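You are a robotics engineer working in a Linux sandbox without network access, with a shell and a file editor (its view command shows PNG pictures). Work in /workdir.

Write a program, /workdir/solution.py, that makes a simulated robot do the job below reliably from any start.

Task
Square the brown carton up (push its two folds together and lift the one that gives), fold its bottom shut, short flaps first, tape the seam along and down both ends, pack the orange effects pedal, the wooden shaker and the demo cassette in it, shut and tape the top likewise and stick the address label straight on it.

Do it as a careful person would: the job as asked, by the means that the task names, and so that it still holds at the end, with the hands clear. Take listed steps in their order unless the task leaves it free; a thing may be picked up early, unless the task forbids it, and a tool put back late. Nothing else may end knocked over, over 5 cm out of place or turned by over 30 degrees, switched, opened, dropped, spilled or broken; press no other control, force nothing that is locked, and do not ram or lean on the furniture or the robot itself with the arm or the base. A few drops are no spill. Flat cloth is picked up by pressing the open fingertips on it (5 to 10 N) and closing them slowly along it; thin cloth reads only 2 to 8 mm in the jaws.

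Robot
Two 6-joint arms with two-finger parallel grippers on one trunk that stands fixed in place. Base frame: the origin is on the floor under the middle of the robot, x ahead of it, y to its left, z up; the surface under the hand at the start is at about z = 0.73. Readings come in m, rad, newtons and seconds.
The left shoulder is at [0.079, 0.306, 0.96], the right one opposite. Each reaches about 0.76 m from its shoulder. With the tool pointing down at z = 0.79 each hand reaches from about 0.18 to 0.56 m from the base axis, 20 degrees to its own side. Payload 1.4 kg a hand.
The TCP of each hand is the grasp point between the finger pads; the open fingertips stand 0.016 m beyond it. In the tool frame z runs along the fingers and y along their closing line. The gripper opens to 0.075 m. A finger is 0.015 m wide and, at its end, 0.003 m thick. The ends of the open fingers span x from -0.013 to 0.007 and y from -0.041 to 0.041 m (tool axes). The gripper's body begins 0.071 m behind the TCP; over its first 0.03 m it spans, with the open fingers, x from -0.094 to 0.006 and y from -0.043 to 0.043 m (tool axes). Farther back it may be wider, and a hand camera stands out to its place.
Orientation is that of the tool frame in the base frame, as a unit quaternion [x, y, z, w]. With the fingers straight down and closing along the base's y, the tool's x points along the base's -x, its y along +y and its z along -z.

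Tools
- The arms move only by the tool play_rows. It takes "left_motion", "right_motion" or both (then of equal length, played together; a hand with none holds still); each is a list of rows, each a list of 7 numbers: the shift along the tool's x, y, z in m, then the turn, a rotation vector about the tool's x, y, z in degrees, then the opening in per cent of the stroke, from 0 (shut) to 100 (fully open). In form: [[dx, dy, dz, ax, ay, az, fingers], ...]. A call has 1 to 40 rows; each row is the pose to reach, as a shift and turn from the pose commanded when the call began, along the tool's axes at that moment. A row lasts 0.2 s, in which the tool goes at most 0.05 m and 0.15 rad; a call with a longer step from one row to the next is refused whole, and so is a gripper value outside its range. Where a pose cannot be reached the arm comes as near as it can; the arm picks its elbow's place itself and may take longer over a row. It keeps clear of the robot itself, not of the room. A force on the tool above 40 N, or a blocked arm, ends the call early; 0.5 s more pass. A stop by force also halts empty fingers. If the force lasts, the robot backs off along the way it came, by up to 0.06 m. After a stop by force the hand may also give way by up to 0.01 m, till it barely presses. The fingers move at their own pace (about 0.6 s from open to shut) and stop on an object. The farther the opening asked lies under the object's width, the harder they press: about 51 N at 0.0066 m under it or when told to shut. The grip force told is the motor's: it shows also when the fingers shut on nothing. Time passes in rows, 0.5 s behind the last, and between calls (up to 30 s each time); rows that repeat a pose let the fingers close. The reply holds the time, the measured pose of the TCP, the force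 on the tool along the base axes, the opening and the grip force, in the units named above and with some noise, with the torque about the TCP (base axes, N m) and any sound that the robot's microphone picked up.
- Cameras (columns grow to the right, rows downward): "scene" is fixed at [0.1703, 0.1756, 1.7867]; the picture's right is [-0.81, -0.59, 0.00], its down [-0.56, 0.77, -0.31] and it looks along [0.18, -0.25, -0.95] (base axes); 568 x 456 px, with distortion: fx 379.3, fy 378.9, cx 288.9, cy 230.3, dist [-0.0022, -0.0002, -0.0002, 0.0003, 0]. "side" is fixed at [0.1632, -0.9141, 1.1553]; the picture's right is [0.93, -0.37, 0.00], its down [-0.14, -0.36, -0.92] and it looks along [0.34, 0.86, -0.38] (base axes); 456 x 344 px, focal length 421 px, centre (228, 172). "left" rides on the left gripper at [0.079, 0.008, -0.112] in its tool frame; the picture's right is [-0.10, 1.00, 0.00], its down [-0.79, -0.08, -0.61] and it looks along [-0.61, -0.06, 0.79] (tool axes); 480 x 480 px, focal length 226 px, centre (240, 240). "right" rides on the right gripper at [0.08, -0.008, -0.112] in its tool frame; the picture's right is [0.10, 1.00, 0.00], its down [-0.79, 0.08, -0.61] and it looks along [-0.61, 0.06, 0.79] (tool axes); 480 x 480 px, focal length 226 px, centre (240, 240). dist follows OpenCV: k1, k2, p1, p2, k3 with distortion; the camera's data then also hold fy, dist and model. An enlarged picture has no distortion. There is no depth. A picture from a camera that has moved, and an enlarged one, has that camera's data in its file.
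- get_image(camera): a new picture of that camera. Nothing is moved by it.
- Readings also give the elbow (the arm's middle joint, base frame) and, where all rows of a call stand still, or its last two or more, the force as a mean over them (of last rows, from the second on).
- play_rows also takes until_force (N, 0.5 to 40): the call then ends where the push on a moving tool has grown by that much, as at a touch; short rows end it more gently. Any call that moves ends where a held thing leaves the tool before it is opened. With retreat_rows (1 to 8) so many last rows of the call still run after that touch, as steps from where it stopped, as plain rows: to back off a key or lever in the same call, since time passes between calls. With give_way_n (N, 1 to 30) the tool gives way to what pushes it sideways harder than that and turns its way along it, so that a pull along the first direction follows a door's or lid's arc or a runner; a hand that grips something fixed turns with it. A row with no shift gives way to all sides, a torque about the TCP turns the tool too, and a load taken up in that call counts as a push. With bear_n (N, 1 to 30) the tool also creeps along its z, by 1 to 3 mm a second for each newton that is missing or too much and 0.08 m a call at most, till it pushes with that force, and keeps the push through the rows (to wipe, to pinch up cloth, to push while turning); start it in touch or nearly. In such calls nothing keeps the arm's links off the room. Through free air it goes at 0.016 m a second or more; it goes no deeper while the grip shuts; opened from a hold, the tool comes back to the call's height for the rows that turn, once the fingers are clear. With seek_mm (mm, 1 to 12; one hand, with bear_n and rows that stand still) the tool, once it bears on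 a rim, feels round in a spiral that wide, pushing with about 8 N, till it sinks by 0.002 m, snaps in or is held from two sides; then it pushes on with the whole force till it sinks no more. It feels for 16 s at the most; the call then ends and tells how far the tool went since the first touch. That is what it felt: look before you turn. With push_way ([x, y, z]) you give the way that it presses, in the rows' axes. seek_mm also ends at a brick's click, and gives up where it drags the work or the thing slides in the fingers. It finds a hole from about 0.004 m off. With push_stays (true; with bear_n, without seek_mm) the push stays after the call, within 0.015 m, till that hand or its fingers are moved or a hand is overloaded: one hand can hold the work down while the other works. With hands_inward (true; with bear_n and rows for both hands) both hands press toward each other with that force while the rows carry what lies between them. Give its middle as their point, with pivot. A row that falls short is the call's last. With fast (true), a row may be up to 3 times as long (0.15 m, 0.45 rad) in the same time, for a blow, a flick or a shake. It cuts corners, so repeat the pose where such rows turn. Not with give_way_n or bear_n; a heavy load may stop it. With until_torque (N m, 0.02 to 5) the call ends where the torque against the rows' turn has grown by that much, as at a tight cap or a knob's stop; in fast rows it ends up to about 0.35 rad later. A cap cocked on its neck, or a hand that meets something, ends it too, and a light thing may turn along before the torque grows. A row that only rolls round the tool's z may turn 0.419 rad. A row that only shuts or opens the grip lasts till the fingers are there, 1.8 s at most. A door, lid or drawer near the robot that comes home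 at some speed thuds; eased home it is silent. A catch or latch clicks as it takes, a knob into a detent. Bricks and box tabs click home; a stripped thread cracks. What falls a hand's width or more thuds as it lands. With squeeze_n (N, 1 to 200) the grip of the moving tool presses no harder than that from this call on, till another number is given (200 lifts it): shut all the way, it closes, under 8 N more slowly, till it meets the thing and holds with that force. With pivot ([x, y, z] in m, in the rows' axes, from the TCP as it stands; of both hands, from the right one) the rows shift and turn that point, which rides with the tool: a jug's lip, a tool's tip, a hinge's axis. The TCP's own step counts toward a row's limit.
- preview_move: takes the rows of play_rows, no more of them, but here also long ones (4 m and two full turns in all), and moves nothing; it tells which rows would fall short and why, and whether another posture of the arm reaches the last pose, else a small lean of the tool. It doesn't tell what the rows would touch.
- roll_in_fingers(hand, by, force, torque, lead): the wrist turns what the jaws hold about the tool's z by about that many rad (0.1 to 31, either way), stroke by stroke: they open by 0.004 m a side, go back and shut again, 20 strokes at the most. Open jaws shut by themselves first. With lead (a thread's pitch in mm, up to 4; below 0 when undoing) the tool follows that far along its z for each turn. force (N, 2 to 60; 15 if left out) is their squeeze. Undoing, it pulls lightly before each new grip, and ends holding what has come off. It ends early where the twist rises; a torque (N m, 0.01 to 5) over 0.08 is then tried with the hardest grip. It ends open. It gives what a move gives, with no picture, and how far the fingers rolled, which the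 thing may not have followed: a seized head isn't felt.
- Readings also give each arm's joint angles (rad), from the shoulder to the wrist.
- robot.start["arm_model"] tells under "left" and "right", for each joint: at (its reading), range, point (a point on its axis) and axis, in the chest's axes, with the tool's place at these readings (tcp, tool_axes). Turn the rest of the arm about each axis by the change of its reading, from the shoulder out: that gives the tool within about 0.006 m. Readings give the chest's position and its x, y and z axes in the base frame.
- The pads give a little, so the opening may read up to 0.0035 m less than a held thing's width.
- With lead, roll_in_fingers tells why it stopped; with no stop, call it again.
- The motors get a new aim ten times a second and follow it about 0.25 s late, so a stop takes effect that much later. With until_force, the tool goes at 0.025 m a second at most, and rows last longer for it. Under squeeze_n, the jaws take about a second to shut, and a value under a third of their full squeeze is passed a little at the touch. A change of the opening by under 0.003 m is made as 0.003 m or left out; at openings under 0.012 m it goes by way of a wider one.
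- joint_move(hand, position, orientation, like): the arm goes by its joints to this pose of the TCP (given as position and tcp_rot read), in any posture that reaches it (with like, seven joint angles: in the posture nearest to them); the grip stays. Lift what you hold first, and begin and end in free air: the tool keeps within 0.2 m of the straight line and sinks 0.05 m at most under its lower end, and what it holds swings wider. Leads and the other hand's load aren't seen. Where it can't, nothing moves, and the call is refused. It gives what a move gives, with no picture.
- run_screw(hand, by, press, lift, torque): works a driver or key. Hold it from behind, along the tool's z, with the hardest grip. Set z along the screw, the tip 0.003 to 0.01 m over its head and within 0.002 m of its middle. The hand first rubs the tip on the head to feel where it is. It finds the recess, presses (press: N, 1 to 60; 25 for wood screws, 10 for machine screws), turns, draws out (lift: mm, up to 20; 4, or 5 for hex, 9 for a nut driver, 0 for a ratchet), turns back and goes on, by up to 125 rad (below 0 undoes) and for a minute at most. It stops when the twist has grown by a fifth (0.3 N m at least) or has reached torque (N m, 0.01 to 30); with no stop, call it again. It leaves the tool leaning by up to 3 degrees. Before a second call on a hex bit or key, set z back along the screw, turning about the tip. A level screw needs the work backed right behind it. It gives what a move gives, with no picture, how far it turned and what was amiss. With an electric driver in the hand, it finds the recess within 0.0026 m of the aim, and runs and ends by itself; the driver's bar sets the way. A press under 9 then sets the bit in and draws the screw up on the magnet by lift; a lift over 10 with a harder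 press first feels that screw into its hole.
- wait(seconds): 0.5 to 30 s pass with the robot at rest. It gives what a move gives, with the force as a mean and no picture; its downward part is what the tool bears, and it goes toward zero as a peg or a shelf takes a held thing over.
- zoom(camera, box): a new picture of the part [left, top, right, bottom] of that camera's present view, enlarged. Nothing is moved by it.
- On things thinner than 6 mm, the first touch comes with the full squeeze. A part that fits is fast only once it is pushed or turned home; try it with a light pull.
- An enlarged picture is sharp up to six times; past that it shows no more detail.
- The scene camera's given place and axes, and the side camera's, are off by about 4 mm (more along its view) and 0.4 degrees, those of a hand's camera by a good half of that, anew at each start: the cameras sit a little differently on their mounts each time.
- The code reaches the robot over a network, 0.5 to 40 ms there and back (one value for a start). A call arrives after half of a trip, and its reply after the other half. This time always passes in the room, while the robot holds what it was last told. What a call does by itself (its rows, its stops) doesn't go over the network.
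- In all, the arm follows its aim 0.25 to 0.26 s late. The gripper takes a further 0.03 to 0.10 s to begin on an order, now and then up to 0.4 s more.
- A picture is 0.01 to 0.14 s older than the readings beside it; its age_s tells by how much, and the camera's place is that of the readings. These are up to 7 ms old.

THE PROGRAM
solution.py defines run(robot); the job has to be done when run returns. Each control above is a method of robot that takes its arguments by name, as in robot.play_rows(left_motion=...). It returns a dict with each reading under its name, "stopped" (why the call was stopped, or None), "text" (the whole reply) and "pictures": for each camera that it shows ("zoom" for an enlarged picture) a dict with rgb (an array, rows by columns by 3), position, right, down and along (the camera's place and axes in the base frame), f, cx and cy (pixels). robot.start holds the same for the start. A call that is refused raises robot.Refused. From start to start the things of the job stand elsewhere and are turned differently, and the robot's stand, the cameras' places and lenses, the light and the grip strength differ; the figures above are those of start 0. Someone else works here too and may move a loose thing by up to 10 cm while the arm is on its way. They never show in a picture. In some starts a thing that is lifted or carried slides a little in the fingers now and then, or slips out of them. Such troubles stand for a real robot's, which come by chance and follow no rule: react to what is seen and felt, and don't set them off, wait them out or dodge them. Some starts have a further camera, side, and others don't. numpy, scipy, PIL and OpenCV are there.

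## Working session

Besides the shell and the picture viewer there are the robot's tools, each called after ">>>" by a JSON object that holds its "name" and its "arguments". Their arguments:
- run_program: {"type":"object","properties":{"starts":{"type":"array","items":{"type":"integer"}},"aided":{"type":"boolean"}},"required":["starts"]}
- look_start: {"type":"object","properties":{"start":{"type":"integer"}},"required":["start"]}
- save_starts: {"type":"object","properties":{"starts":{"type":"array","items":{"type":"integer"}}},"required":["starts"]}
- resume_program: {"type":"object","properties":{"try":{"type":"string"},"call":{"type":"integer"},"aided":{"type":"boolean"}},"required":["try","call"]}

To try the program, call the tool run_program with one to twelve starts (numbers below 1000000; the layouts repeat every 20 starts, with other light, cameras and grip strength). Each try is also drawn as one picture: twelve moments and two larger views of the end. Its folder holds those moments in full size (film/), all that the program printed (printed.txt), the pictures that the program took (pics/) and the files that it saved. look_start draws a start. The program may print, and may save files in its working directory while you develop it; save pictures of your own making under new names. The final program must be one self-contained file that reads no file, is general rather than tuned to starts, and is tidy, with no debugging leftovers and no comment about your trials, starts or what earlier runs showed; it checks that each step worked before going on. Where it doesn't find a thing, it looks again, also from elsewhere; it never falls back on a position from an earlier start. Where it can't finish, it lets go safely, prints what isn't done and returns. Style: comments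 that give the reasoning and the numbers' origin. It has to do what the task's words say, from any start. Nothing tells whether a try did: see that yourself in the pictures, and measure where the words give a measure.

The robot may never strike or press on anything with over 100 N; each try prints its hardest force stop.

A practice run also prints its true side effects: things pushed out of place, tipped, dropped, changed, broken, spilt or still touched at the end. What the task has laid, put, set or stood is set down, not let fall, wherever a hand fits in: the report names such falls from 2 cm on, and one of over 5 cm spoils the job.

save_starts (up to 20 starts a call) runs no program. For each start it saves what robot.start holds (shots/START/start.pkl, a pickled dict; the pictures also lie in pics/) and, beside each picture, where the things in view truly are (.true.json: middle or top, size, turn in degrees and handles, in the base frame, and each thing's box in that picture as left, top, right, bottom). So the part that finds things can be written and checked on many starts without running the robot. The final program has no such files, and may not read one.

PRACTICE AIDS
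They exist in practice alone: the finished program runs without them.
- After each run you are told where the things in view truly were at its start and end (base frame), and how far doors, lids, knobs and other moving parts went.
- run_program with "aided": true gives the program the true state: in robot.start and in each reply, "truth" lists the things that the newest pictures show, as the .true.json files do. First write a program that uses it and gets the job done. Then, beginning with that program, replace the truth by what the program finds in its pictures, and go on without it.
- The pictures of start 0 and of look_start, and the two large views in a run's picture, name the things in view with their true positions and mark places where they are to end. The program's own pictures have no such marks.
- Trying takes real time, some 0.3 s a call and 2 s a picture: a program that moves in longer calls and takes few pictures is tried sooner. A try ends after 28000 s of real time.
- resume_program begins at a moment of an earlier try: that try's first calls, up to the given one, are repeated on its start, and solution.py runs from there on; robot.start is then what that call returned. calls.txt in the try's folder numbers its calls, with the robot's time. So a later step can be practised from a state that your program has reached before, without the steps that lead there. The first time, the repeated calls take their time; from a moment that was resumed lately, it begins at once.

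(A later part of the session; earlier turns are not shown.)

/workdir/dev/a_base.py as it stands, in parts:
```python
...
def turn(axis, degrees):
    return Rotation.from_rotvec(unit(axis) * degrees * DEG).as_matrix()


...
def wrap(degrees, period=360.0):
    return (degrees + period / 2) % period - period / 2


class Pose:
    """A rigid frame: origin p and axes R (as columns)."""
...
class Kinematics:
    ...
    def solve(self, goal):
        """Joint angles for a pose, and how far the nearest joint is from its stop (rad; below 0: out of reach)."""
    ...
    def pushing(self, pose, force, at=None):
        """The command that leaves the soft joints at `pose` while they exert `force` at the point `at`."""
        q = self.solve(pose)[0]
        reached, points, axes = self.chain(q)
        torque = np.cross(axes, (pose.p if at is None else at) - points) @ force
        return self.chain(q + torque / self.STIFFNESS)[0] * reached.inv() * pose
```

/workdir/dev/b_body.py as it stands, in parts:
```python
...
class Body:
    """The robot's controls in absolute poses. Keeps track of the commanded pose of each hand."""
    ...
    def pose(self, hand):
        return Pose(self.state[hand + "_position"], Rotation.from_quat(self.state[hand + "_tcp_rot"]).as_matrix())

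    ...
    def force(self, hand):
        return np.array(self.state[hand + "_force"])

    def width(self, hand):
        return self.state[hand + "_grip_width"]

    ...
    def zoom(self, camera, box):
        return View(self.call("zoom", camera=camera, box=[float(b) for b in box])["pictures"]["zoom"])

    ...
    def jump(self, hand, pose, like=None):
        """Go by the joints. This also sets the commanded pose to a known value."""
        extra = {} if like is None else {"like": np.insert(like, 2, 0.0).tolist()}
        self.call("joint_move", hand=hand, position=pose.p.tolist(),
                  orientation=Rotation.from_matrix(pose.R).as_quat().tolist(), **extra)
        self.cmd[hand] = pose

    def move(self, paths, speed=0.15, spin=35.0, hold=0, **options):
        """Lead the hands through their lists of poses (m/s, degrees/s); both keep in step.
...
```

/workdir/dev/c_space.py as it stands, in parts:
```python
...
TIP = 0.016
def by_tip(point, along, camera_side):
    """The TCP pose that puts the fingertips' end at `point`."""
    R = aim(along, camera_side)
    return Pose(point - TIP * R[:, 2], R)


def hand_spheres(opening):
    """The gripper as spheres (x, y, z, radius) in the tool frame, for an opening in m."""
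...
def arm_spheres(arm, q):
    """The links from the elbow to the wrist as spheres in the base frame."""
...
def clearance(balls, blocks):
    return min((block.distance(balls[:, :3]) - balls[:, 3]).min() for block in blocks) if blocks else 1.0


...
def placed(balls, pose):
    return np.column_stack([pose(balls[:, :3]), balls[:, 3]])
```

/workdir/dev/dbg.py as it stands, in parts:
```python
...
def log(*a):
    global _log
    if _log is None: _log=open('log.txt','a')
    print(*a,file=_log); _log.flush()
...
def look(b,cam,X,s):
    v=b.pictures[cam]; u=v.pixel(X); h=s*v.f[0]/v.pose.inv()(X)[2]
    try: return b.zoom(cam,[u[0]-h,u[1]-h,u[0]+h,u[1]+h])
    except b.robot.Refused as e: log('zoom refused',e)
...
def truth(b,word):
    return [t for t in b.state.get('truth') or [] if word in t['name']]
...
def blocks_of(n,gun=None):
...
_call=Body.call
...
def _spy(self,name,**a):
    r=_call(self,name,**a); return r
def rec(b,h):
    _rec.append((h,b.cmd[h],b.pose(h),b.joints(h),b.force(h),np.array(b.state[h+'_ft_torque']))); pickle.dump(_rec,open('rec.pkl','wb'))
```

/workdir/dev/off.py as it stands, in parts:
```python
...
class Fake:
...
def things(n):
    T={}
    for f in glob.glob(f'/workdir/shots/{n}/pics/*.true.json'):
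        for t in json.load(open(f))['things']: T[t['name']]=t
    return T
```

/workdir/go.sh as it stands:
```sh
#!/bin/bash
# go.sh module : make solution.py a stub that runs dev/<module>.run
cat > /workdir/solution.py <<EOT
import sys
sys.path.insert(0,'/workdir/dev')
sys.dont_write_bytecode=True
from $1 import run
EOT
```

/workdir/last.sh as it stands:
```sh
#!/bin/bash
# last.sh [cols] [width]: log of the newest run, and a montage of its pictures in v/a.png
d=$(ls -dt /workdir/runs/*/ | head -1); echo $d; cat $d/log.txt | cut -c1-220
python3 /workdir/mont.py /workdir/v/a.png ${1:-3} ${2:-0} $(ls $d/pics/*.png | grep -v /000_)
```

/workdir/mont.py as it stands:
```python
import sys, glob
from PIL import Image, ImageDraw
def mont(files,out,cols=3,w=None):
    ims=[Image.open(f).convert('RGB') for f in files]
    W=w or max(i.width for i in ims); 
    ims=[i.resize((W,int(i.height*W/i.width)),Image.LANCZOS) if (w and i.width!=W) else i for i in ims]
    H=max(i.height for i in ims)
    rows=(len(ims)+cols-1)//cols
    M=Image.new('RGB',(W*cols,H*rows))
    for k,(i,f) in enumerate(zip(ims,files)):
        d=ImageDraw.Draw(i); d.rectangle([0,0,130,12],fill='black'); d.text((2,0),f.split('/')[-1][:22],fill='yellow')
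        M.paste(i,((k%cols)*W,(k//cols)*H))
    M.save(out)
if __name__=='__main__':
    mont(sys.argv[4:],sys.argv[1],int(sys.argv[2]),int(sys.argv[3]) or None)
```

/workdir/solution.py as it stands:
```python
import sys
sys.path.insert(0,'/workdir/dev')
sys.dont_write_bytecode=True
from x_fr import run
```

```bash
cd /workdir; d=$(ls -dt runs/*/ | head -1); cut -c1-520 $d/log.txt
```

```text
[4 t=5] before left: p [ 0.3754 -0.0461  0.7774] lag [0.4 0.9 3.5] rot [ 0.2 -0.2  0.1] F [0.2 0.4 0.7] w 0.0 q [0.63 0.83 1.6  0.38 1.16 0.7 ] 
t: 6.8
left_position: [0.3762, -0.048, 0.7704]
left_tcp_rot: [0.0, 0.966, -0.259, 0.004]
left_force: [0.7, -0.5, -0.2]
left_ft_torque: [0.08, -0.02, -0.01]
left_grip_width: 0.0
left_gripper_force: 40.9
left_joint angles: [0.635, 0.852, 0.0, 1.593, 0.361, 1.161, 0.707]
left_elbow: [0.2358, 0.1701, 1.1339]
right_position: [0.3744, -0.4744, 0.7767]
right_tcp_rot: [0.001, 0.967, 0.256, 0.0]
right_force: [0.3, 0.4, 0.0]
right_ft_torque: [0.04, -0.01, 0.0]
right_grip_width: 0.0
right_gripper_force: 42
[5 t=7] uf left: p [ 0.3762 -0.048   0.7704] lag [ 1.2 -1.   0.4] rot [-0.  -0.4  0.1] F [ 0.7 -0.5 -0.2] w 0.0 q [0.64 0.85 1.59 0.36 1.16 0.71] stopped in row 5 (left hand): the force on the tool changed by as much as was asked; the commanded pose now lies on the row's line, as far along as the tool got
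left 30 [ 2.4 -0.5 33.6] [-0.3 -0.7  0.2] [-0.1  0.4  1. ]
left 25 [ 0.8  0.4 27. ] [ 0.1 -0.2  0.1] [0.1 0.1 0.7]
left 20 [ 1.9 -0.9 25.9] [-0.3 -0.4  0.1] [-0.6 -0.2  1. ]
left 15 [ 2.3 -0.7 25.5] [-0.3 -0.6  0.1] [-2.5  2.5  4.1]
left 10 [ 3.1 -1.2 25.1] [-0.3 -0.6  0.3] [-4.8  3.1  7.6]
left 5 [ 3.  -2.4 25. ] [-0.3 -0.6  0.3] [-5.4  3.2  8.3]
left -0 [ 4.2 -2.7 24.4] [-0.3 -0.7  0.4] [-6.3  4.3  9.9]
left -5 [ 5.2 -3.1 23.8] [-0.5 -0.9  0.5] [-7.3  3.9 14.4]
left -10 [ 5.5 -3.2 23.4] [-0.5 -1.   0.6] [-8.5  5.7 15.6]
left -15 [ 6.9 -3.9 23.1] [-0.5 -1.1  0.8] [-9.2  5.9 17.1]
left -20 [ 7.1 -4.4 22.7] [-0.5 -1.1  0.9] [-13.    6.6  20.9]
left -25 [ 8.2 -4.8 22.1] [-0.2 -1.   1.5] [-13.6   7.4  22.7]
left -20 [ 8.1 -4.7 22.7] [-0.1 -0.9  1.4] [-11.6   6.9  22. ]
left -10 [ 8.1 -4.9 23.2] [-0.1 -0.9  1.4] [-7.6  3.9 16.5]
left 0 [ 7.9 -5.  24.1] [-0.2 -1.2  1.3] [-4.1  2.6 11.9]
left 10 [ 8.  -4.2 24.6] [-0.1 -1.3  1. ] [-2.7  1.4  6.1]
left 20 [ 7.1 -3.6 25.1] [-0.3 -1.4  0.4] [0.5 0.3 2.4]
t: 21.9
left_position: [0.382, -0.0504, 0.7672]
left_tcp_rot: [0.001, 0.965, -0.262, 0.014]
left_force: [-3.8, 2.0, 8.6]
left_ft_torque: [0.53, -0.89, 0.47]
left_grip_width: 0.0
left_gripper_force: 40.4
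left_joint angles: [0.634, 0.864, 0.0, 1.587, 0.333, 1.168, 0.707]
left_elbow: [0.2381, 0.169, 1.131]
right_position: [0.3744, -0.4744, 0.7767]
right_tcp_rot: [0.001, 0.967, 0.256, 0.0]
right_force: [-0.7, 0.6, -0.4]
right_ft_torque: [-0.02, 0.01, -0.01]
right_grip_width: 0.0
right_gripper_force: 42.5
right_joint angles: [-0.621, 0.984, 0.0, 1.3, 1.178, 1.155, -0.688]
right_elbow: [0.2549, -0.44, 1.106]
left joints allow a turn about the tool's z of: [2.793, -1.222]
chest position: [-0.0002, 
[24 t=22] bear left: p [ 0.382  -0.0504  0.7672] lag [ 7.  -3.4 23.3] rot [-0.4 -1.6  0.3] F [-3.8  2.   8.6] w 0.0 q [0.63 0.86 1.59 0.33 1.17 0.71] 
[25 t=23] before right: p [ 0.3744 -0.4743  0.7767] lag [-0.6 -1.3  2.8] rot [-0.3  0.  -0.1] F [-0.1  0.2 -0.3] w 0.0 q [-0.62  0.98  1.3   1.18  1.16 -0.69] 
t: 25.1
left_position: [0.374, -0.0451, 0.7804]
left_tcp_rot: [-0.002, 0.967, -0.253, 0.001]
left_force: [-0.8, 0.2, 0.2]
left_ft_torque: [-0.03, -0.01, 0.03]
left_grip_width: 0.0
left_gripper_force: 40.9
left_joint angles: [0.635, 0.824, 0.0, 1.595, 0.4, 1.168, 0.705]
left_elbow: [0.2319, 0.1732, 1.1389]
right_position: [0.3751, -0.4749, 0.7606]
right_tcp_rot: [0.001, 0.966, 0.257, 0.001]
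right_force: [0.9, -0.3, 0.2]
right_ft_torque: [0.01, 0.03, 0.01]
right_grip_width: 0.0
right_gripper_force
[26 t=25] uf right: p [ 0.3751 -0.4749  0.7606] lag [ 0.1 -1.9  2.1] rot [-0.2 -0.1 -0.1] F [ 0.9 -0.3  0.2] w 0.0 q [-0.62  1.02  1.3   1.14  1.15 -0.69] stopped in row 8 (right hand): the force on the tool changed by as much as was asked; the commanded pose now lies on the row's line, as far along as the tool got
right 30 [ 1.3 -2.7 34.6] [-0.5 -0.3 -0.2] [ 1.  -1.   0.4]
right 25 [ 1.8 -2.4 29.3] [-0.5 -0.3 -0.1] [ 0.5 -1.3  0.4]
right 20 [ 1.5 -2.2 23.1] [-0.3 -0.2 -0.1] [-0.7 -0.8  0.5]
right 15 [ 2.  -2.7 18.4] [-0.5 -0.3 -0.2] [ 0.4 -0.3 -0.7]
right 10 [ 1.4 -2.7 15.9] [-0.3 -0.3 -0.2] [-1.4  0.   1. ]
right 5 [ 1.7 -1.8 15.4] [-0.3 -0.3 -0.1] [-1.3  0.   3.3]
right -0 [ 1.   0.3 13.9] [ 0.3 -0.2 -0.3] [-1.6  1.4  3.4]
right -5 [ 0.1  3.7 10.5] [ 1.3 -0.  -0.4] [-1.3  1.1  5.8]
right -10 [ 0.4  3.5 10. ] [ 1.2 -0.1 -0.4] [-1.1  1.6  6.9]
right -15 [0.6 3.4 9.8] [ 1.2 -0.  -0.4] [-2.2 -0.1 10.2]
right -20 [0.6 3.6 9.7] [ 1.4  0.1 -0.3] [-3.6  1.3  9.9]
right -25 [0.5 3.6 9.5] [ 1.6  0.1 -0.4] [-3.   0.9 11.9]
right -20 [ 0.9  3.8 10.1] [ 1.6 -0.  -0.4] [-1.3  0.9  9.2]
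right -10 [ 0.5  3.8 11. ] [ 1.6  0.1 -0.4] [-0.1 -0.1  6.8]
right 0 [ 0.5  5.  11.9] [ 1.7  0.1 -0.3] [0.4 0.6 3. ]
right 10 [ 0.9  3.4 13.3] [ 1.1 -0.1 -0.3] [ 1.2 -1.9  0.4]
right 20 [ 1.3  1.1 18.5] [ 0.4 -0.4 -0.2] [ 0.3 -0.4 -0.7]
t: 40.2
left_position: [0.3741, -0.0451, 0.7804]
left_tcp_rot: [-0.002, 0.967, -0.253, 0.001]
left_force: [0.1, -0.4, -0.6]
left_ft_torque: [0.01, -0.03, 0.0]
left_grip_width: 0.0
left_gripper_force: 40.7
left_joint angles: [0.635, 0.824, 0.0, 1.595, 0.4, 1.168, 0.705]
left_elbow: [0.2319, 0.1732, 1.1389]
right_position: [0.3753, -0.4666, 0.752]
right_tcp_rot: [0.001, 0.964, 0.267, 0.002]
right_force: [-1.7, 2.0, 6.4]
right_ft_torque: [-0.23, -0.33, -0.01]
right_grip_width: 0.0
right_gripper_force: 42.1
right_joint angles: [-0.613, 1.031, 0.0, 1.323, 1.115, 1.133, -0.686]
right_elbow: [0.262, -0.4419, 1.0949]
right joints allow a turn about the tool's z of: [2.793, -1.396]
chest position: [-
[45 t=40] bear right: p [ 0.3753 -0.4666  0.752 ] lag [0.3 6.4 8.1] rot [ 1.  -0.2 -0.2] F [-1.7  2.   6.4] w 0.0 q [-0.61  1.03  1.32  1.12  1.13 -0.69] 
```

```bash
cd /workdir
cd dev; python3 - <<'E'
from off import *
for n in range(20):
    T=things(n); c=T['brown carton']; C=Pose([*c['centre'][:2],0.73],turn(UP,c['yaw'])); s=f"{n:2d} C {c['centre'][0]:.3f} {c['centre'][1]:.3f} {c['yaw']:.0f} |"
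    for k,sh in (('address label','L'),('red tape gun','G'),('demo cassette','K'),('orange effects pedal','P'),('wooden shaker','S')):
        if k in T:
            t=T[k]; p=C.inv()(t['centre']); s+=f" {sh} {p[0]*1000:4.0f} {p[1]*1000:4.0f} {wrap(t['yaw']-c['yaw']):4.0f} |"
        else: s+=f" {sh} {'?':14s} |"
    print(s)
E
```

```text
Traceback (most recent call last):
  File "<stdin>", line 3, in <module>
KeyError: 'brown carton'
```

View /workdir/v/scenes0.png

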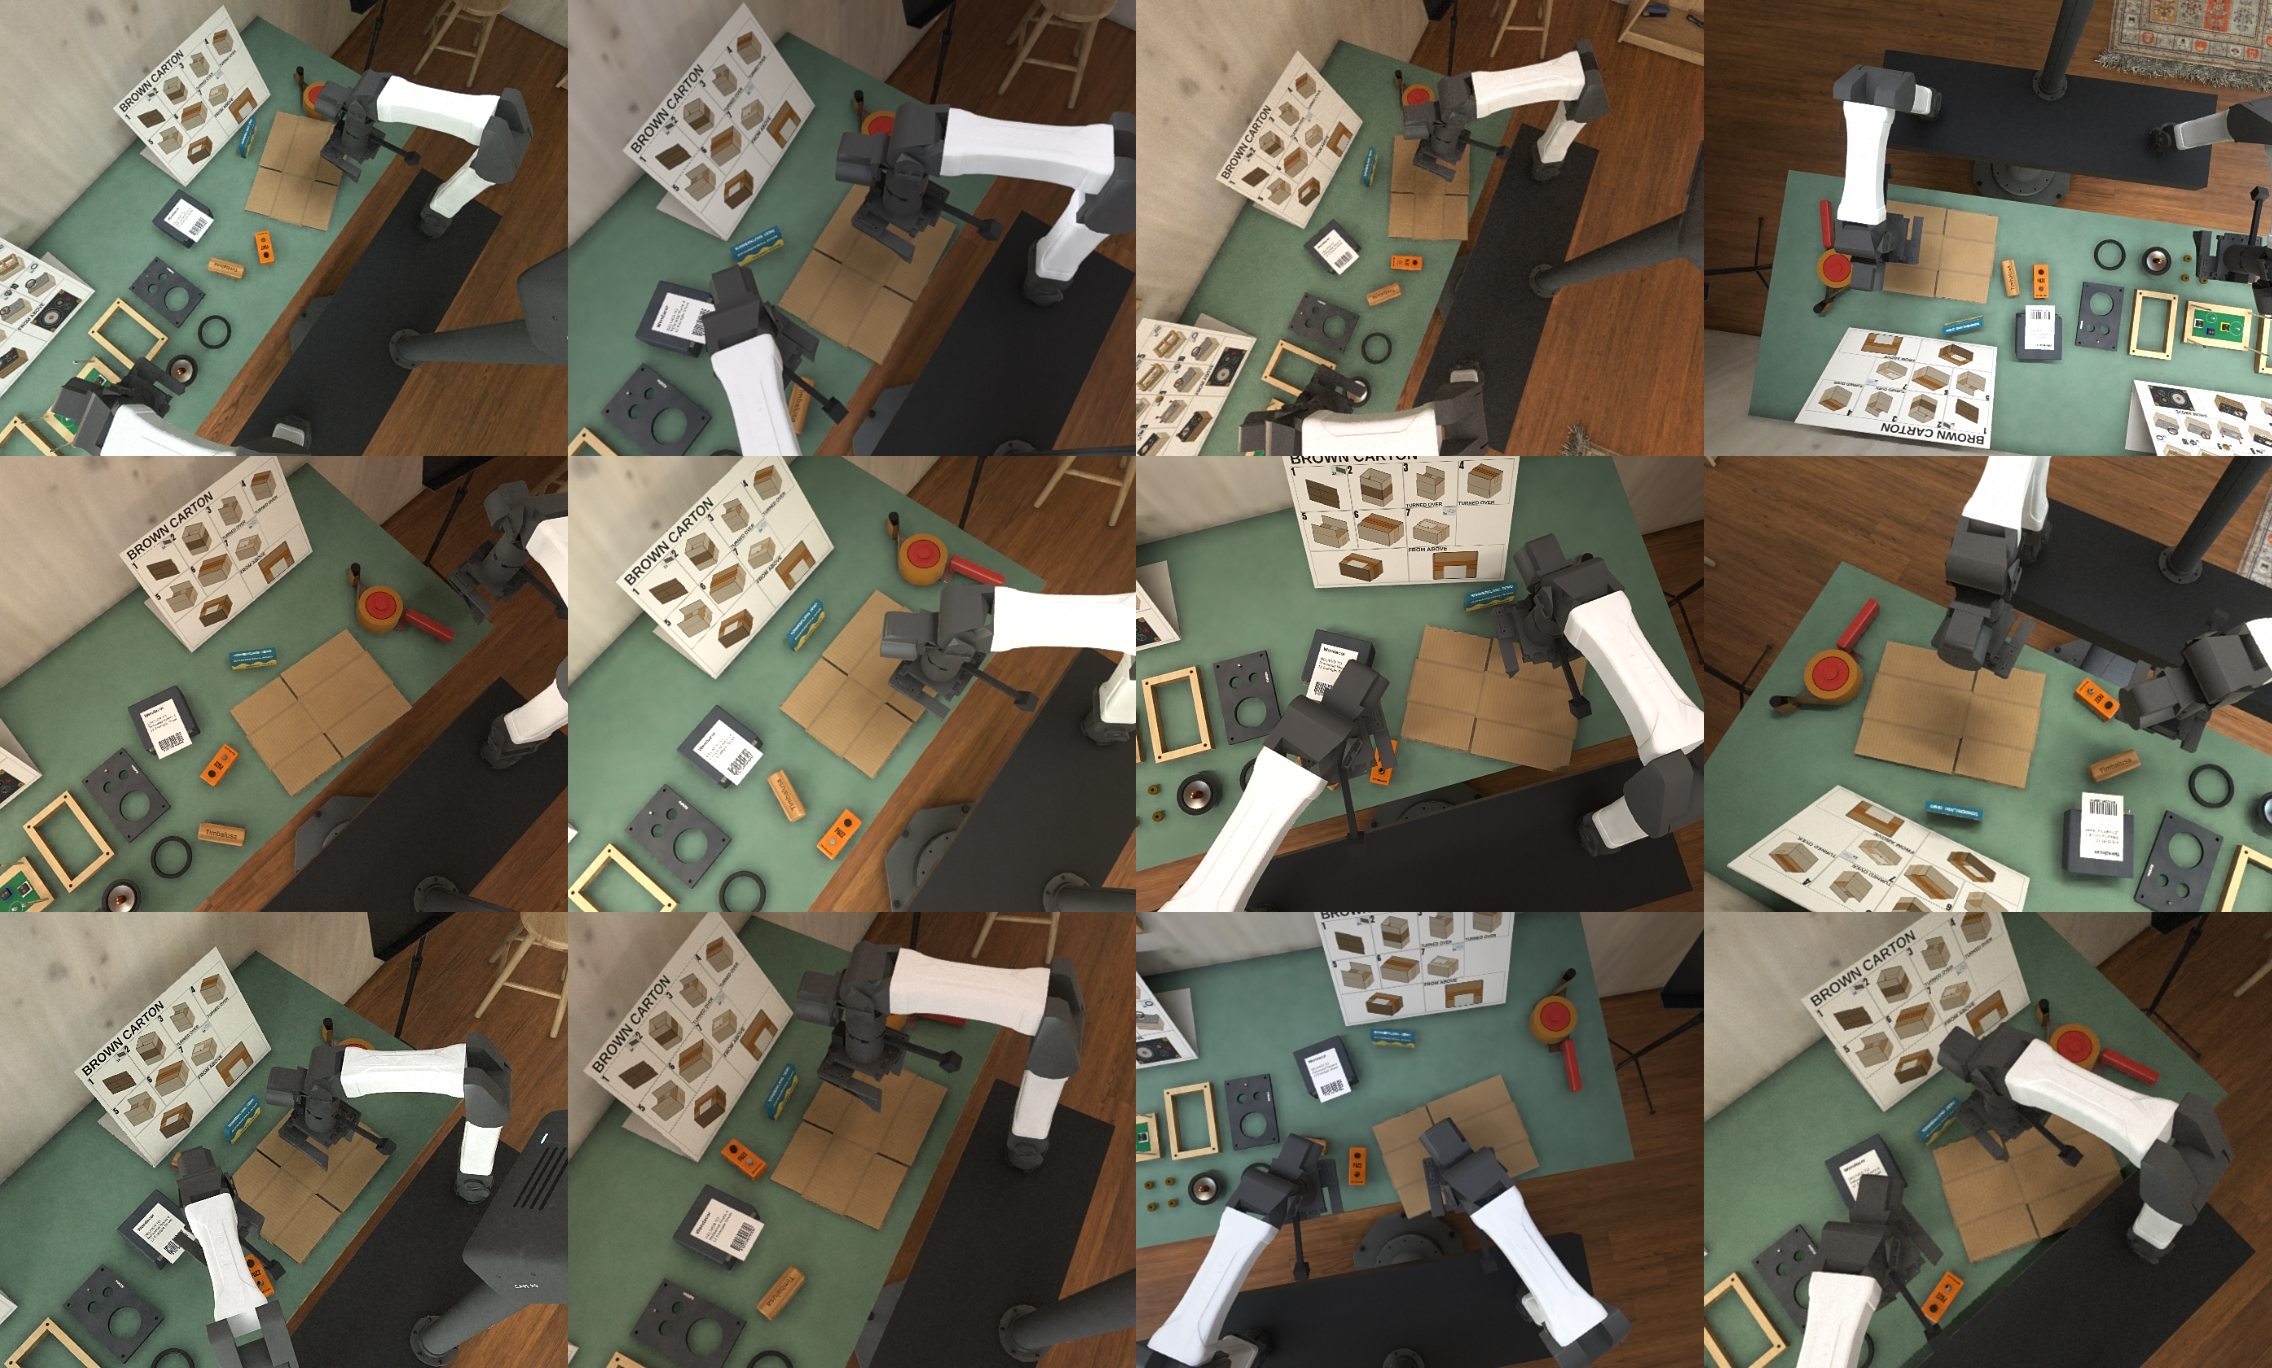

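```bash
cd /workdir; cat >> dev/dbg.py <<'E'
def rate(b,h,P,B,opening=0):
    q,m=b.arm[h].solve(P); s=np.vstack([placed(hand_spheres(opening),P),arm_spheres(b.arm[h],q)])
    return m,clearance(s,B)
def land(b,h,f,z0=0.0,deep=0.012):
    """f(z) -> pose; returns the read height at which the tip rests"""
    z=z0-deep
    for k in range(4):
        b.move({h:f(z)},speed=0.06)
        if b.force(h)[2]>3: break
        z-=0.008
    return z+(b.pose(h)(0,0,TIP)-f(z)(0,0,TIP))[2]
E
cat > dev/x_sq.py <<'E'
from dbg import *
def snap(b,X,tag,s=0.22,cam='scene'):
    look(b,cam,X,s); log(tag,[t['now'] for t in truth(b,'t wall')],[(t['centre'],t['yaw'],t['tilt']) for t in truth(b,'brown carton') if t['name']=='brown carton'], b.force('right'), b.pose('right').p)
def run(robot):
    b=Body(robot)
    C=Pose([0.375,-0.185,0.73],turn(UP,-90))
    B=blocks_of(9,Pose([0.424,-0.571,0.759],turn(UP,10)))
    for aL,aR,V,F in [(15,15,-0.07,12),(15,15,-0.07,20),(15,15,-0.035,20),(15,0,-0.035,20),(15,25,-0.07,20)]:
        u,v,_=C.R.T
        def L(x,z): return by_tip(C(x,V,z),u*np.tan(aL*DEG)-UP+v*0.15,-v)
        def Rr(x,z): return by_tip(C(x,V,z),-u*np.tan(aR*DEG)-UP+v*0.15,-v)
        log(aL,aR,V,F,np.round(rate(b,'left',L(-0.122,0.0),B),3),np.round(rate(b,'right',Rr(0.272,0.0),B),3))
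        if not hasattr(robot,'joint_move'): continue
        b.jump('left',L(-0.122,0.08)); b.jump('right',Rr(0.272,0.08))
        b.move({'left':[0,L(-0.122,0.02)],'right':[0,Rr(0.272,0.02)]},hold=2)
        z={h:land(b,h,lambda z:f(x,z)) for h,f,x in (('left',L,-0.122),('right',Rr,0.272))}
        log(z,b.width('right'))
        go=lambda F,x,dz,dn: b.move({'left':b.arm['left'].pushing(L(-0.110,z['left']),0.9*F*u-UP*(3+0.2*F)),'right':b.arm['right'].pushing(Rr(x,z['right']+dz),-F*u-UP*dn)},speed=0.05,hold=2)
        go(5,0.26,0,2); go(F,0.26,0,2)
        snap(b,C(0.25,V,0.0),f'F{F}',cam='side',s=0.06)
        go(F,0.26,0.015,-1)
        snap(b,C(0.07,0,0.05),f'lift',cam='side')
        a=[t['now'] for t in truth(b,'t wall')][0]
        if a>3.5:
            go(6,0.255,0.04,-1)
            snap(b,C(0.07,0,0.05),f'lift2',cam='side')
            go(3,0.26,0.01,0)
        b.move({'left':[L(-0.122,z['left']+0.002),L(-0.122,0.08)],'right':[Rr(0.275,z['right']+0.003),Rr(0.275,0.08)]},speed=0.1,hold=2)
        snap(b,C(0.0,0,0.05),'rel')
        t=[t for t in truth(b,'brown carton') if t['name']=='brown carton'][0]
        C=Pose([*t['centre'][:2],0.73],turn(UP,t['yaw']))
if __name__=='__main__':
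    from off import Fake
    import dbg; log=print; run(Fake(9))
E
cd dev; python3 x_sq.py | cut -c1-200; cd ..; ./go.sh x_sq
```

```text
15 15 -0.07 12 [1.157 0.065] [0.997 0.025]
15 15 -0.07 20 [1.157 0.065] [0.997 0.025]
15 15 -0.035 20 [1.115 0.036] [0.972 0.013]
15 0 -0.035 20 [1.115 0.036] [0.947 0.033]
15 25 -0.07 20 [1.157 0.065] [0.83  0.014]
```

>>> {"name": "run_program", "arguments": {"starts": [9], "aided": true}}

```text
start 9: the program ran to its end; ended at 73 s after 60 calls; force stops 2, the hardest at 40 N; side effects: none; picture: runs/018_start9/film.png
truly, at the start (base frame, m): brown carton middle [0.375, -0.185, 0.732], turned -90.0 degrees; orange effects pedal middle [0.564, -0.095, 0.749], turned -102.0 degrees; brown carton inside top [0.33, -0.185, 0.808], turned -90.0 degrees; wooden shaker middle [0.364, 0.108, 0.748], turned -13.0 degrees; demo cassette middle [0.565, -0.26, 0.765], turned -88.0 degrees; address label middle [0.5, 0.055, 0.805], turned -90.0 degrees; woofer middle [0.315, 0.365, 0.759], turned -90.0 degrees; brass thumb nut middle [0.295, 0.463, 0.737], turned -90.0 degrees; brass thumb nut middle [0.35, 0.463, 0.737], turned -90.0 degrees; woofer ring middle [0.315, 0.245, 0.735], turned -90.0 degrees; plywood frame middle [0.49, 0.385, 0.742], turned 0.0 degrees; brown carton left bottom flap middle [0.29, -0.155, 0.738], turned to 0.0 degrees (shut 90.0, open 0.0); brown carton front bottom flap middle [0.286, -0.185, 0.732], turned to 0.0 degrees (shut 90.0, open 0.0); brown carton left wall middle [0.375, -0.155, 0.738], turned to 2.0 degrees (shut 90.0, open 0.0); brown carton back bottom flap middle [0.286, -0.335, 0.741], turned to 0.0 degrees (shut 90.0, open 0.0); brown carton back wall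 middle [0.375, -0.335, 0.741], turned to 178.0 degrees (shut 90.0, open 0.0)
truly, at the end (base frame, m): orange effects pedal middle [0.564, -0.095, 0.749], turned -102.0 degrees; brown carton inside top [0.321, -0.176, 0.808], turned -92.0 degrees; wooden shaker middle [0.364, 0.108, 0.748], turned -13.0 degrees; demo cassette middle [0.565, -0.26, 0.765], turned -88.0 degrees; address label middle [0.5, 0.055, 0.805], turned -90.0 degrees; brown carton left bottom flap middle [0.282, -0.144, 0.738], turned to 0.3 degrees (shut 90.0, open 0.0); brown carton right bottom flap middle [0.273, -0.354, 0.735], turned to 0.2 degrees (shut 90.0, open 0.0); brown carton right wall middle [0.358, -0.358, 0.734], turned to 2.0 degrees (shut 90.0, open 0.0); brown carton left wall middle [0.367, -0.148, 0.738], turned to 2.0 degrees (shut 90.0, open 0.0); red tape gun middle [0.424, -0.571, 0.759], turned 10.0 degrees; brown carton back bottom flap middle [0.27, -0.324, 0.741], turned to 0.2 degrees (shut 90.0, open 0.0); brown carton front bottom flap middle [0.277, -0.174, 0.732], turned to 0.1 degrees (shut 90.0, open 0.0); brown carton back wall middle [0.359, -0.327, 0.741], turned to 178.0 degrees (shut 90.0, open 0.0); brown carton right top flap middle [0.443, -0.361, 0.735], turned to 0.3 degrees (shut 90.0, open 0.0); brown carton left top flap middle [0.452, -0.151, 0.738], turned to 0.0 degrees (shut 90.0, open 0.0); brown carton back top flap middle [0.448, -0.331, 0.741], turned to 0.1 degrees (shut 90.0, open 0.0)
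truly, parts that move: brown carton left bottom flap turns from 90 (shut) to 0 (open) degrees: 0 at the start, 0 to 0.4 on the way, 0.3 at the end; brown carton front bottom flap turns from 90 (shut) to 0 (open) degrees: 0 at the start, 0 to 0.1 on the way, 0.1 at the end; brown carton left wall turns from 90 (shut) to 0 (open) degrees: 2 at the start, 2 to 2 on the way, 2 at the end; brown carton back bottom flap turns from 90 (shut) to 0 (open) degrees: 0 at the start, 0 to 0.2 on the way, 0.2 at the end; brown carton back wall turns from 90 (shut) to 0 (open) degrees: 178 at the start, 178 to 178 on the way, 178 at the end; brown carton left top flap turns from 90 (shut) to 0 (open) degrees: 0 at the start, 0 to 0 on the way, 0 at the end; brown carton front top flap turns from 90 (shut) to 0 (open) degrees: 0 at the start, 0 to 0.3 on the way, 0.3 at the end; brown carton right bottom flap turns from 90 (shut) to 0 (open) degrees: -0 at the start, -0.2 to 0.4 on the way, 0.2 at the end
```

```bash
cd /workdir; ./last.sh 5 380 | grep -v margin
```

```text
/workdir/runs/018_start9/
15 15 -0.07 12 [1.157 0.065] [0.997 0.025]
{'left': np.float64(0.004040505024426665), 'right': np.float64(-0.00020965348441058865)} 0.0
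zoom refused 345.79605084351795 is not a number from 0 to 344
F12 [2.0, 2.0] [([0.375, -0.187, 0.732], -90.0, 0)] [ -0.8 -10.6   3.6] [ 0.2981 -0.4404  0.7479]
lift [2.0, 2.0] [([0.376, -0.186, 0.735], -90.0, 2)] [-0.2 -9.2 -0.4] [ 0.3003 -0.4401  0.7601]
rel [2.0, 2.0] [([0.374, -0.184, 0.732], -90.0, 0)] [ 0.2 -0.1  0.6] [ 0.305  -0.4668  0.8221]
15 15 -0.07 20 [1.157 0.066] [0.991 0.026]
{'left': np.float64(0.004632609267917209), 'right': np.float64(-0.00018897845028796947)} 0.0
zoom refused 345.6728145782292 is not a number from 0 to 344
F20 [2.0, 2.0] [([0.374, -0.183, 0.732], -90.0, 0)] [ -0.8 -14.1  -0.1] [ 0.2981 -0.4343  0.7461]
lift [2.0, 2.0] [([0.374, -0.183, 0.736], -90.0, 3)] [  1.  -14.   -0.7] [ 0.2981 -0.4342  0.7621]
rel [2.0, 2.0] [([0.371, -0.182, 0.732], -91.0, 0)] [-0.6  1.  -1. ] [ 0.3064 -0.4728  0.8258]
15 15 -0.035 20 [1.133 0.035] [1.    0.018]
{'left': np.float64(0.004418456110894652), 'right': np.float64(-0.0005039861462719959)} 0.0
F20 [2.0, 2.0] [([0.371, -0.181, 0.732], -91.0, 0)] [ -0.4 -17.6   2.6] [ 0.3252 -0.4333  0.7451]
lift [2.0, 2.0] [([0.371, -0.181, 0.736], -91.0, 2)] [  0.  -17.9   0.1] [ 0.3267 -0.4341  0.7597]
rel [2.0, 2.0] [([0.368, -0.18, 0.732], -92.0, 0)] [ 1.5 -1.1 -0.3] [ 0.3272 -0.4578  0.8234]
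15 0 -0.035 20 [1.142 0.035] [0.865 0.042]
{'left': np.float64(0.004222309157368664), 'right': np.float64(-1.5054425754768702e-05)} 0.0
F20 [2.0, 2.0] [([0.367, -0.181, 0.732], -91.0, 0)] [ -1.2 -17.2   2.2] [ 0.3226 -0.4316  0.7467]
lift [2.0, 2.0] [([0.367, -0.18, 0.735], -92.0, 2)] [ -0.6 -16.3  -0.4] [ 0.3216 -0.4308  0.7595]
rel [2.0, 2.0] [([0.363, -0.178, 0.732], -93.0, 0)] [-0.6  0.2 -0.6] [ 0.3204 -0.4524  0.8231]
15 25 -0.07 20 [1.215 0.066] [0.912 0.04 ]
{'left': np.float64(0.0046317175198574805), 'right': np.float64(-0.00019681460930186592)} 0.0
zoom refused 348.46405608217276 is not a number from 0 to 344
F20 [2.0, 2.0] [([0.363, -0.175, 0.732], -93.0, 0)] [-0.4 -8.1 -0.4] [ 0.271  -0.4259  0.7475]
lift [2.0, 2.0] [([0.363, -0.175, 0.733], -93.0, 0)] [-0.5 -8.  -0.9] [ 0.271  -0.4256  0.7484]
rel [2.0, 2.0] [([0.365, -0.178, 0.732], -92.0, 0)] [ 0.3 -0.1 -0.1] [ 0.294  -0.4882  0.8099]
```

View /workdir/v/a.png

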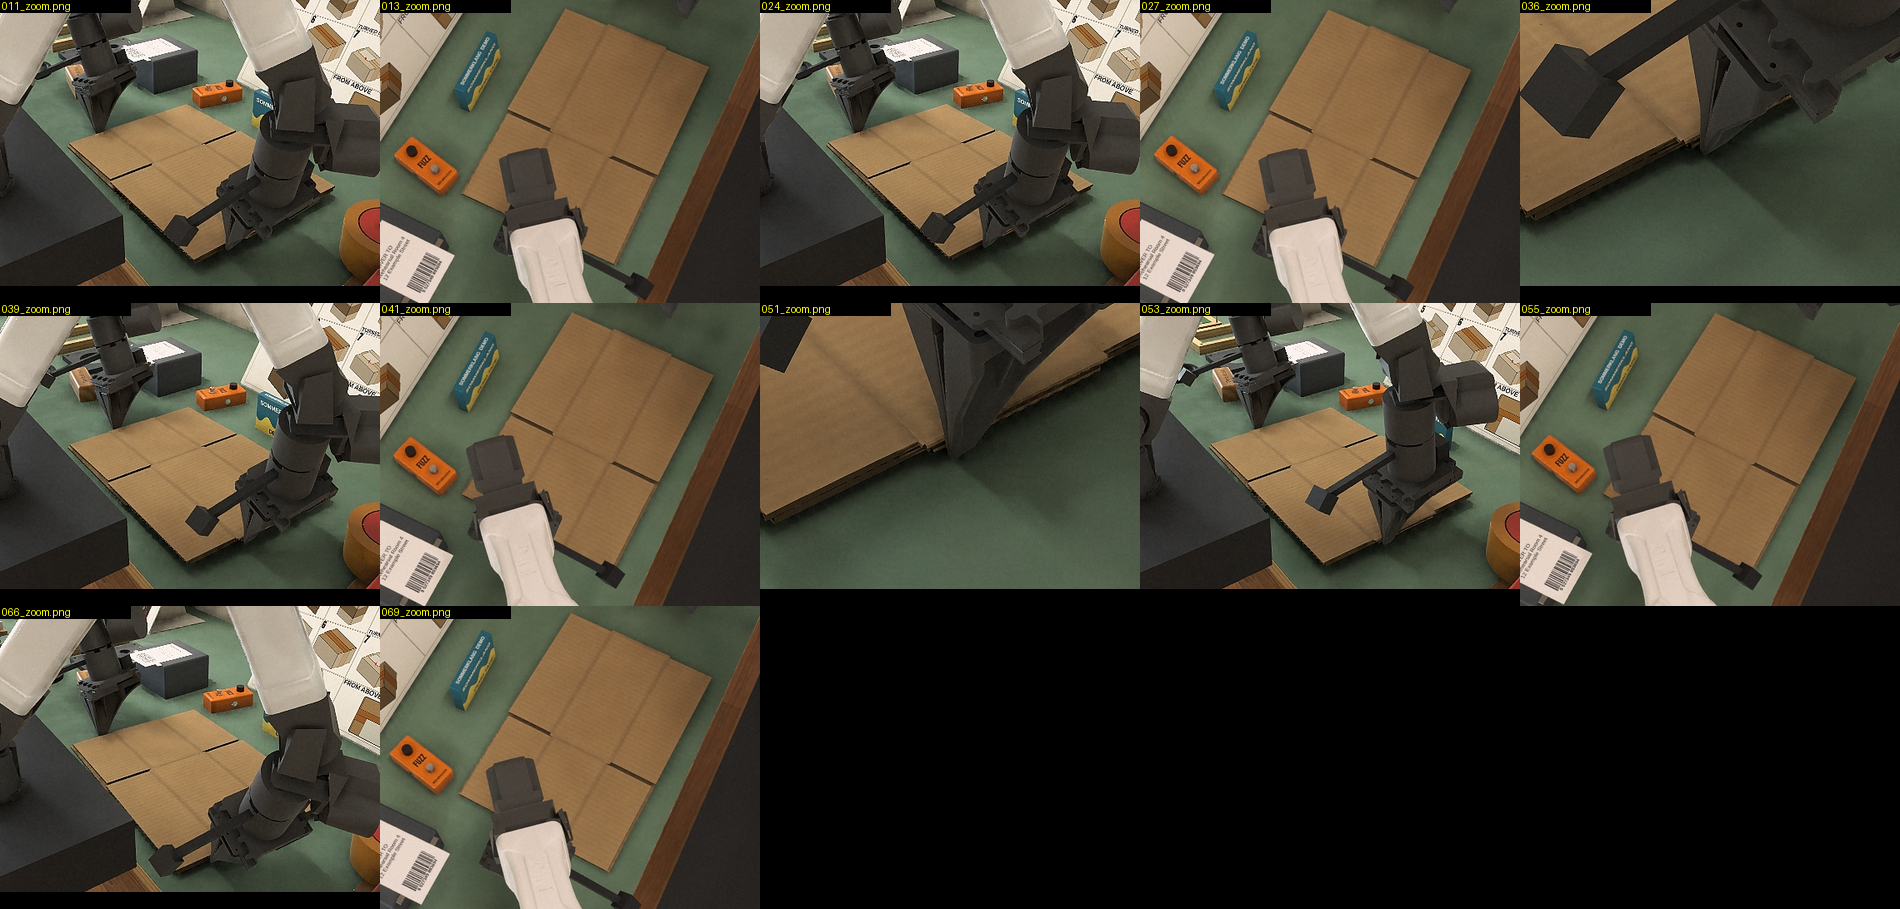

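```bash
cd /workdir; python3 - <<'E'
s=open('dev/dbg.py').read()
s=s.replace('''    r=_call(self,name,**a); return r
''','''    r=_call(self,name,**a)
    if r.get('stopped'): log(f"  !! call {self.robot._n}:",r['stopped'][:110])
    if 'sound' in r.get('text','') or 'microphone' in r.get('text',''): log('  !! heard:',[l for l in r['text'].split('\\n') if 'sound' in l or 'microphone' in l])
    return r
Body.call=_spy
''')
s=s.replace('''    try: return b.zoom(cam,[u[0]-h,u[1]-h,u[0]+h,u[1]+h])''','''    H,W=v.rgb.shape[:2]
    try: return b.zoom(cam,np.clip([u[0]-h,u[1]-h,u[0]+h,u[1]+h],0,[W,H,W,H]))''')
open('dev/dbg.py','w').write(s)
E
cat > dev/x_sq.py <<'E'
from dbg import *
def snap(b,X,tag,s=0.22,cam='scene'):
    look(b,cam,X,s); log(tag,[t['now'] for t in truth(b,'t wall')],[(t['centre'],t['yaw'],t['tilt']) for t in truth(b,'brown carton') if t['name']=='brown carton'], b.force('left'),b.force('right'), b.pose('right').p)
def run(robot):
    b=Body(robot)
    C=Pose([0.375,-0.185,0.73],turn(UP,-90))
    B=blocks_of(9,Pose([0.424,-0.571,0.759],turn(UP,10)))
    for aL,aR,V in [(0,22,-0.065)]:
        u,v,_=C.R.T
        def L(x,z): return by_tip(C(x,V,z),u*np.tan(aL*DEG)-UP+v*0.15,-v)
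        def Rr(x,z): return by_tip(C(x,V,z),-u*np.tan(aR*DEG)-UP+v*0.15,-v)
        log(aL,aR,V,np.round(rate(b,'left',L(-0.122,0.0),B),3),np.round(rate(b,'right',Rr(0.272,0.0),B),3))
        if not hasattr(robot,'joint_move'): continue
        b.jump('left',L(-0.122,0.08)); b.jump('right',Rr(0.272,0.08))
        b.move({'left':[0,L(-0.122,0.02)],'right':[0,Rr(0.272,0.02)]},hold=2)
        z={h:land(b,h,lambda z:f(x,z)) for h,f,x in (('left',L,-0.122),('right',Rr,0.272))}
        log(z,b.width('right'))
        go=lambda F,x,dz,dn: b.move({'left':b.arm['left'].pushing(L(-0.110,z['left']),1.0*F*u-UP*(2+0.1*F)),'right':b.arm['right'].pushing(Rr(x,z['right']+dz),-F*u-UP*dn)},speed=0.04,spin=15,hold=2)
        go(5,0.255,0,2); go(10,0.255,0,1); go(10,0.255,0.01,-0.5)
        snap(b,C(0.25,V,0.0),f'F',cam='side',s=0.06)
        for F in (14,18,22,26,30,33):
            go(F,0.255,0.01,-0.5)
            snap(b,C(0.07,0,0.05),f'lift {F}',cam='side')
            a=[t['now'] for t in truth(b,'t wall')][0]
            if a>3.5:
                go(6,0.255,0.04,-1)
                snap(b,C(0.07,0,0.05),f'lift2',cam='side')
                break
        go(3,0.26,0.01,0)
        b.move({'left':[L(-0.122,z['left']+0.002),L(-0.122,0.08)],'right':[Rr(0.275,z['right']+0.003),Rr(0.275,0.08)]},speed=0.1,hold=2)
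        snap(b,C(0.0,0,0.05),'rel')
if __name__=='__main__':
    from off import Fake
    import dbg; log=print; run(Fake(9))
E
cd dev; python3 x_sq.py | cut -c1-200; cd ..; ./go.sh x_sq
```

```text
0 22 -0.065 [0.842 0.078] [0.884 0.014]
```

>>> {"name": "run_program", "arguments": {"starts": [9], "aided": true}}

```text
start 9: the program ran to its end; ended at 36 s after 24 calls; force stops 0; side effects: none; picture: runs/019_start9/film.png
truly, at the start (base frame, m): brown carton middle [0.375, -0.185, 0.732], turned -90.0 degrees; orange effects pedal middle [0.564, -0.095, 0.749], turned -102.0 degrees; brown carton inside top [0.33, -0.185, 0.808], turned -90.0 degrees; wooden shaker middle [0.364, 0.108, 0.748], turned -13.0 degrees; demo cassette middle [0.565, -0.26, 0.765], turned -88.0 degrees; address label middle [0.5, 0.055, 0.805], turned -90.0 degrees; woofer middle [0.315, 0.365, 0.759], turned -90.0 degrees; brass thumb nut middle [0.295, 0.463, 0.737], turned -90.0 degrees; brass thumb nut middle [0.35, 0.463, 0.737], turned -90.0 degrees; woofer ring middle [0.315, 0.245, 0.735], turned -90.0 degrees; plywood frame middle [0.49, 0.385, 0.742], turned 0.0 degrees; brown carton left bottom flap middle [0.29, -0.155, 0.738], turned to 0.0 degrees (shut 90.0, open 0.0); brown carton front bottom flap middle [0.286, -0.185, 0.732], turned to 0.0 degrees (shut 90.0, open 0.0); brown carton left wall middle [0.375, -0.155, 0.738], turned to 2.0 degrees (shut 90.0, open 0.0); brown carton back bottom flap middle [0.286, -0.335, 0.741], turned to 0.0 degrees (shut 90.0, open 0.0); brown carton back wall middle [0.375, -0.335, 0.741], turned to 178.0 degrees (shut 90.0, open 0.0)
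truly, at the end (base frame, m): orange effects pedal middle [0.564, -0.095, 0.749], turned -102.0 degrees; brown carton inside top [0.333, -0.222, 0.808], turned -85.0 degrees; wooden shaker middle [0.364, 0.108, 0.748], turned -13.0 degrees; demo cassette middle [0.565, -0.26, 0.765], turned -88.0 degrees; address label middle [0.5, 0.055, 0.805], turned -90.0 degrees; brown carton right bottom flap middle [0.309, -0.405, 0.734], turned to -0.0 degrees (shut 90.0, open 0.0); brown carton back bottom flap middle [0.302, -0.375, 0.741], turned to 0.4 degrees (shut 90.0, open 0.0); brown carton right wall middle [0.393, -0.397, 0.734], turned to 2.0 degrees (shut 90.0, open 0.0); brown carton back wall middle [0.391, -0.367, 0.741], turned to 178.0 degrees (shut 90.0, open 0.0); brown carton left bottom flap middle [0.29, -0.195, 0.738], turned to 0.3 degrees (shut 90.0, open 0.0); brown carton left wall middle [0.374, -0.188, 0.738], turned to 2.0 degrees (shut 90.0, open 0.0); brown carton front bottom flap middle [0.289, -0.226, 0.732], turned to 0.0 degrees (shut 90.0, open 0.0); red tape gun middle [0.424, -0.571, 0.759], turned 10.0 degrees; brown carton left top flap middle [0.459, -0.18, 0.738], turned to 0.0 degrees (shut 90.0, open 0.0); brown carton right top flap middle [0.478, -0.389, 0.734], turned to -0.0 degrees (shut 90.0, open 0.0); brown carton back top flap middle [0.479, -0.359, 0.741], turned to 0.0 degrees (shut 90.0, open 0.0)
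truly, parts that move: brown carton left bottom flap turns from 90 (shut) to 0 (open) degrees: 0 at the start, 0 to 0.4 on the way, 0.3 at the end; brown carton front bottom flap turns from 90 (shut) to 0 (open) degrees: 0 at the start, 0 to 0 on the way, 0 at the end; brown carton left wall turns from 90 (shut) to 0 (open) degrees: 2 at the start, 2 to 2 on the way, 2 at the end; brown carton back bottom flap turns from 90 (shut) to 0 (open) degrees: 0 at the start, 0 to 0.4 on the way, 0.4 at the end; brown carton back wall turns from 90 (shut) to 0 (open) degrees: 178 at the start, 178 to 178 on the way, 178 at the end; brown carton left top flap turns from 90 (shut) to 0 (open) degrees: 0 at the start, 0 to 0 on the way, 0 at the end; brown carton front top flap turns from 90 (shut) to 0 (open) degrees: 0 at the start, 0 to 0 on the way, -0 at the end; brown carton right bottom flap turns from 90 (shut) to 0 (open) degrees: -0 at the start, -0.1 to 0.1 on the way, -0 at the end
```

```bash
cd /workdir; ./last.sh 5 380 | grep -v margin
```

```text
/workdir/runs/019_start9/
0 22 -0.065 [0.842 0.078] [0.884 0.014]
{'left': np.float64(0.002280350762065241), 'right': np.float64(-0.00012038890454678722)} 0.0
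F [2.0, 2.0] [([0.375, -0.185, 0.734], -90.0, 1)] [-0.2  8.6  2.8] [-0.2 -8.6 -0.5] [ 0.3066 -0.4396  0.7534]
lift 14 [2.0, 2.0] [([0.376, -0.185, 0.735], -90.0, 2)] [ 1.3 10.9  3.9] [ -1.  -11.8  -0.2] [ 0.3074 -0.4384  0.7553]
  !! call 13: stopped in row 6 (left hand): the arm was blocked (hand on something outside); the commanded pose is now the m
lift 18 [2.0, 2.0] [([0.376, -0.185, 0.732], -90.0, 0)] [-0.6  0.2  0.5] [ 0.2 -1.1 -0.3] [ 0.3117 -0.4499  0.7525]
lift 22 [2.0, 2.0] [([0.381, -0.215, 0.732], -87.0, 0)] [-0.1  0.5  0.7] [-0.1 -0.6  0.4] [ 0.2631 -0.3275  0.8078]
lift 26 [2.0, 2.0] [([0.381, -0.215, 0.732], -87.0, 0)] [-0.9  0.6 -0.6] [ 0.  -0.7 -0.2] [ 0.2589 -0.3125  0.8207]
lift 30 [2.0, 2.0] [([0.381, -0.215, 0.732], -87.0, 0)] [-0.4  0.7 -0.2] [-0.3  0.2 -0.5] [ 0.2537 -0.2987  0.8329]
lift 33 [2.0, 2.0] [([0.381, -0.215, 0.732], -87.0, 0)] [ 0.1 -0.6 -1. ] [ 0.9 -0.2  0. ] [ 0.2503 -0.2889  0.8427]
rel [2.0, 2.0] [([0.377, -0.218, 0.732], -85.0, 0)] [-0.1  0.3 -1. ] [ 0.  -0.3 -0.6] [ 0.303  -0.4539  0.8244]
```

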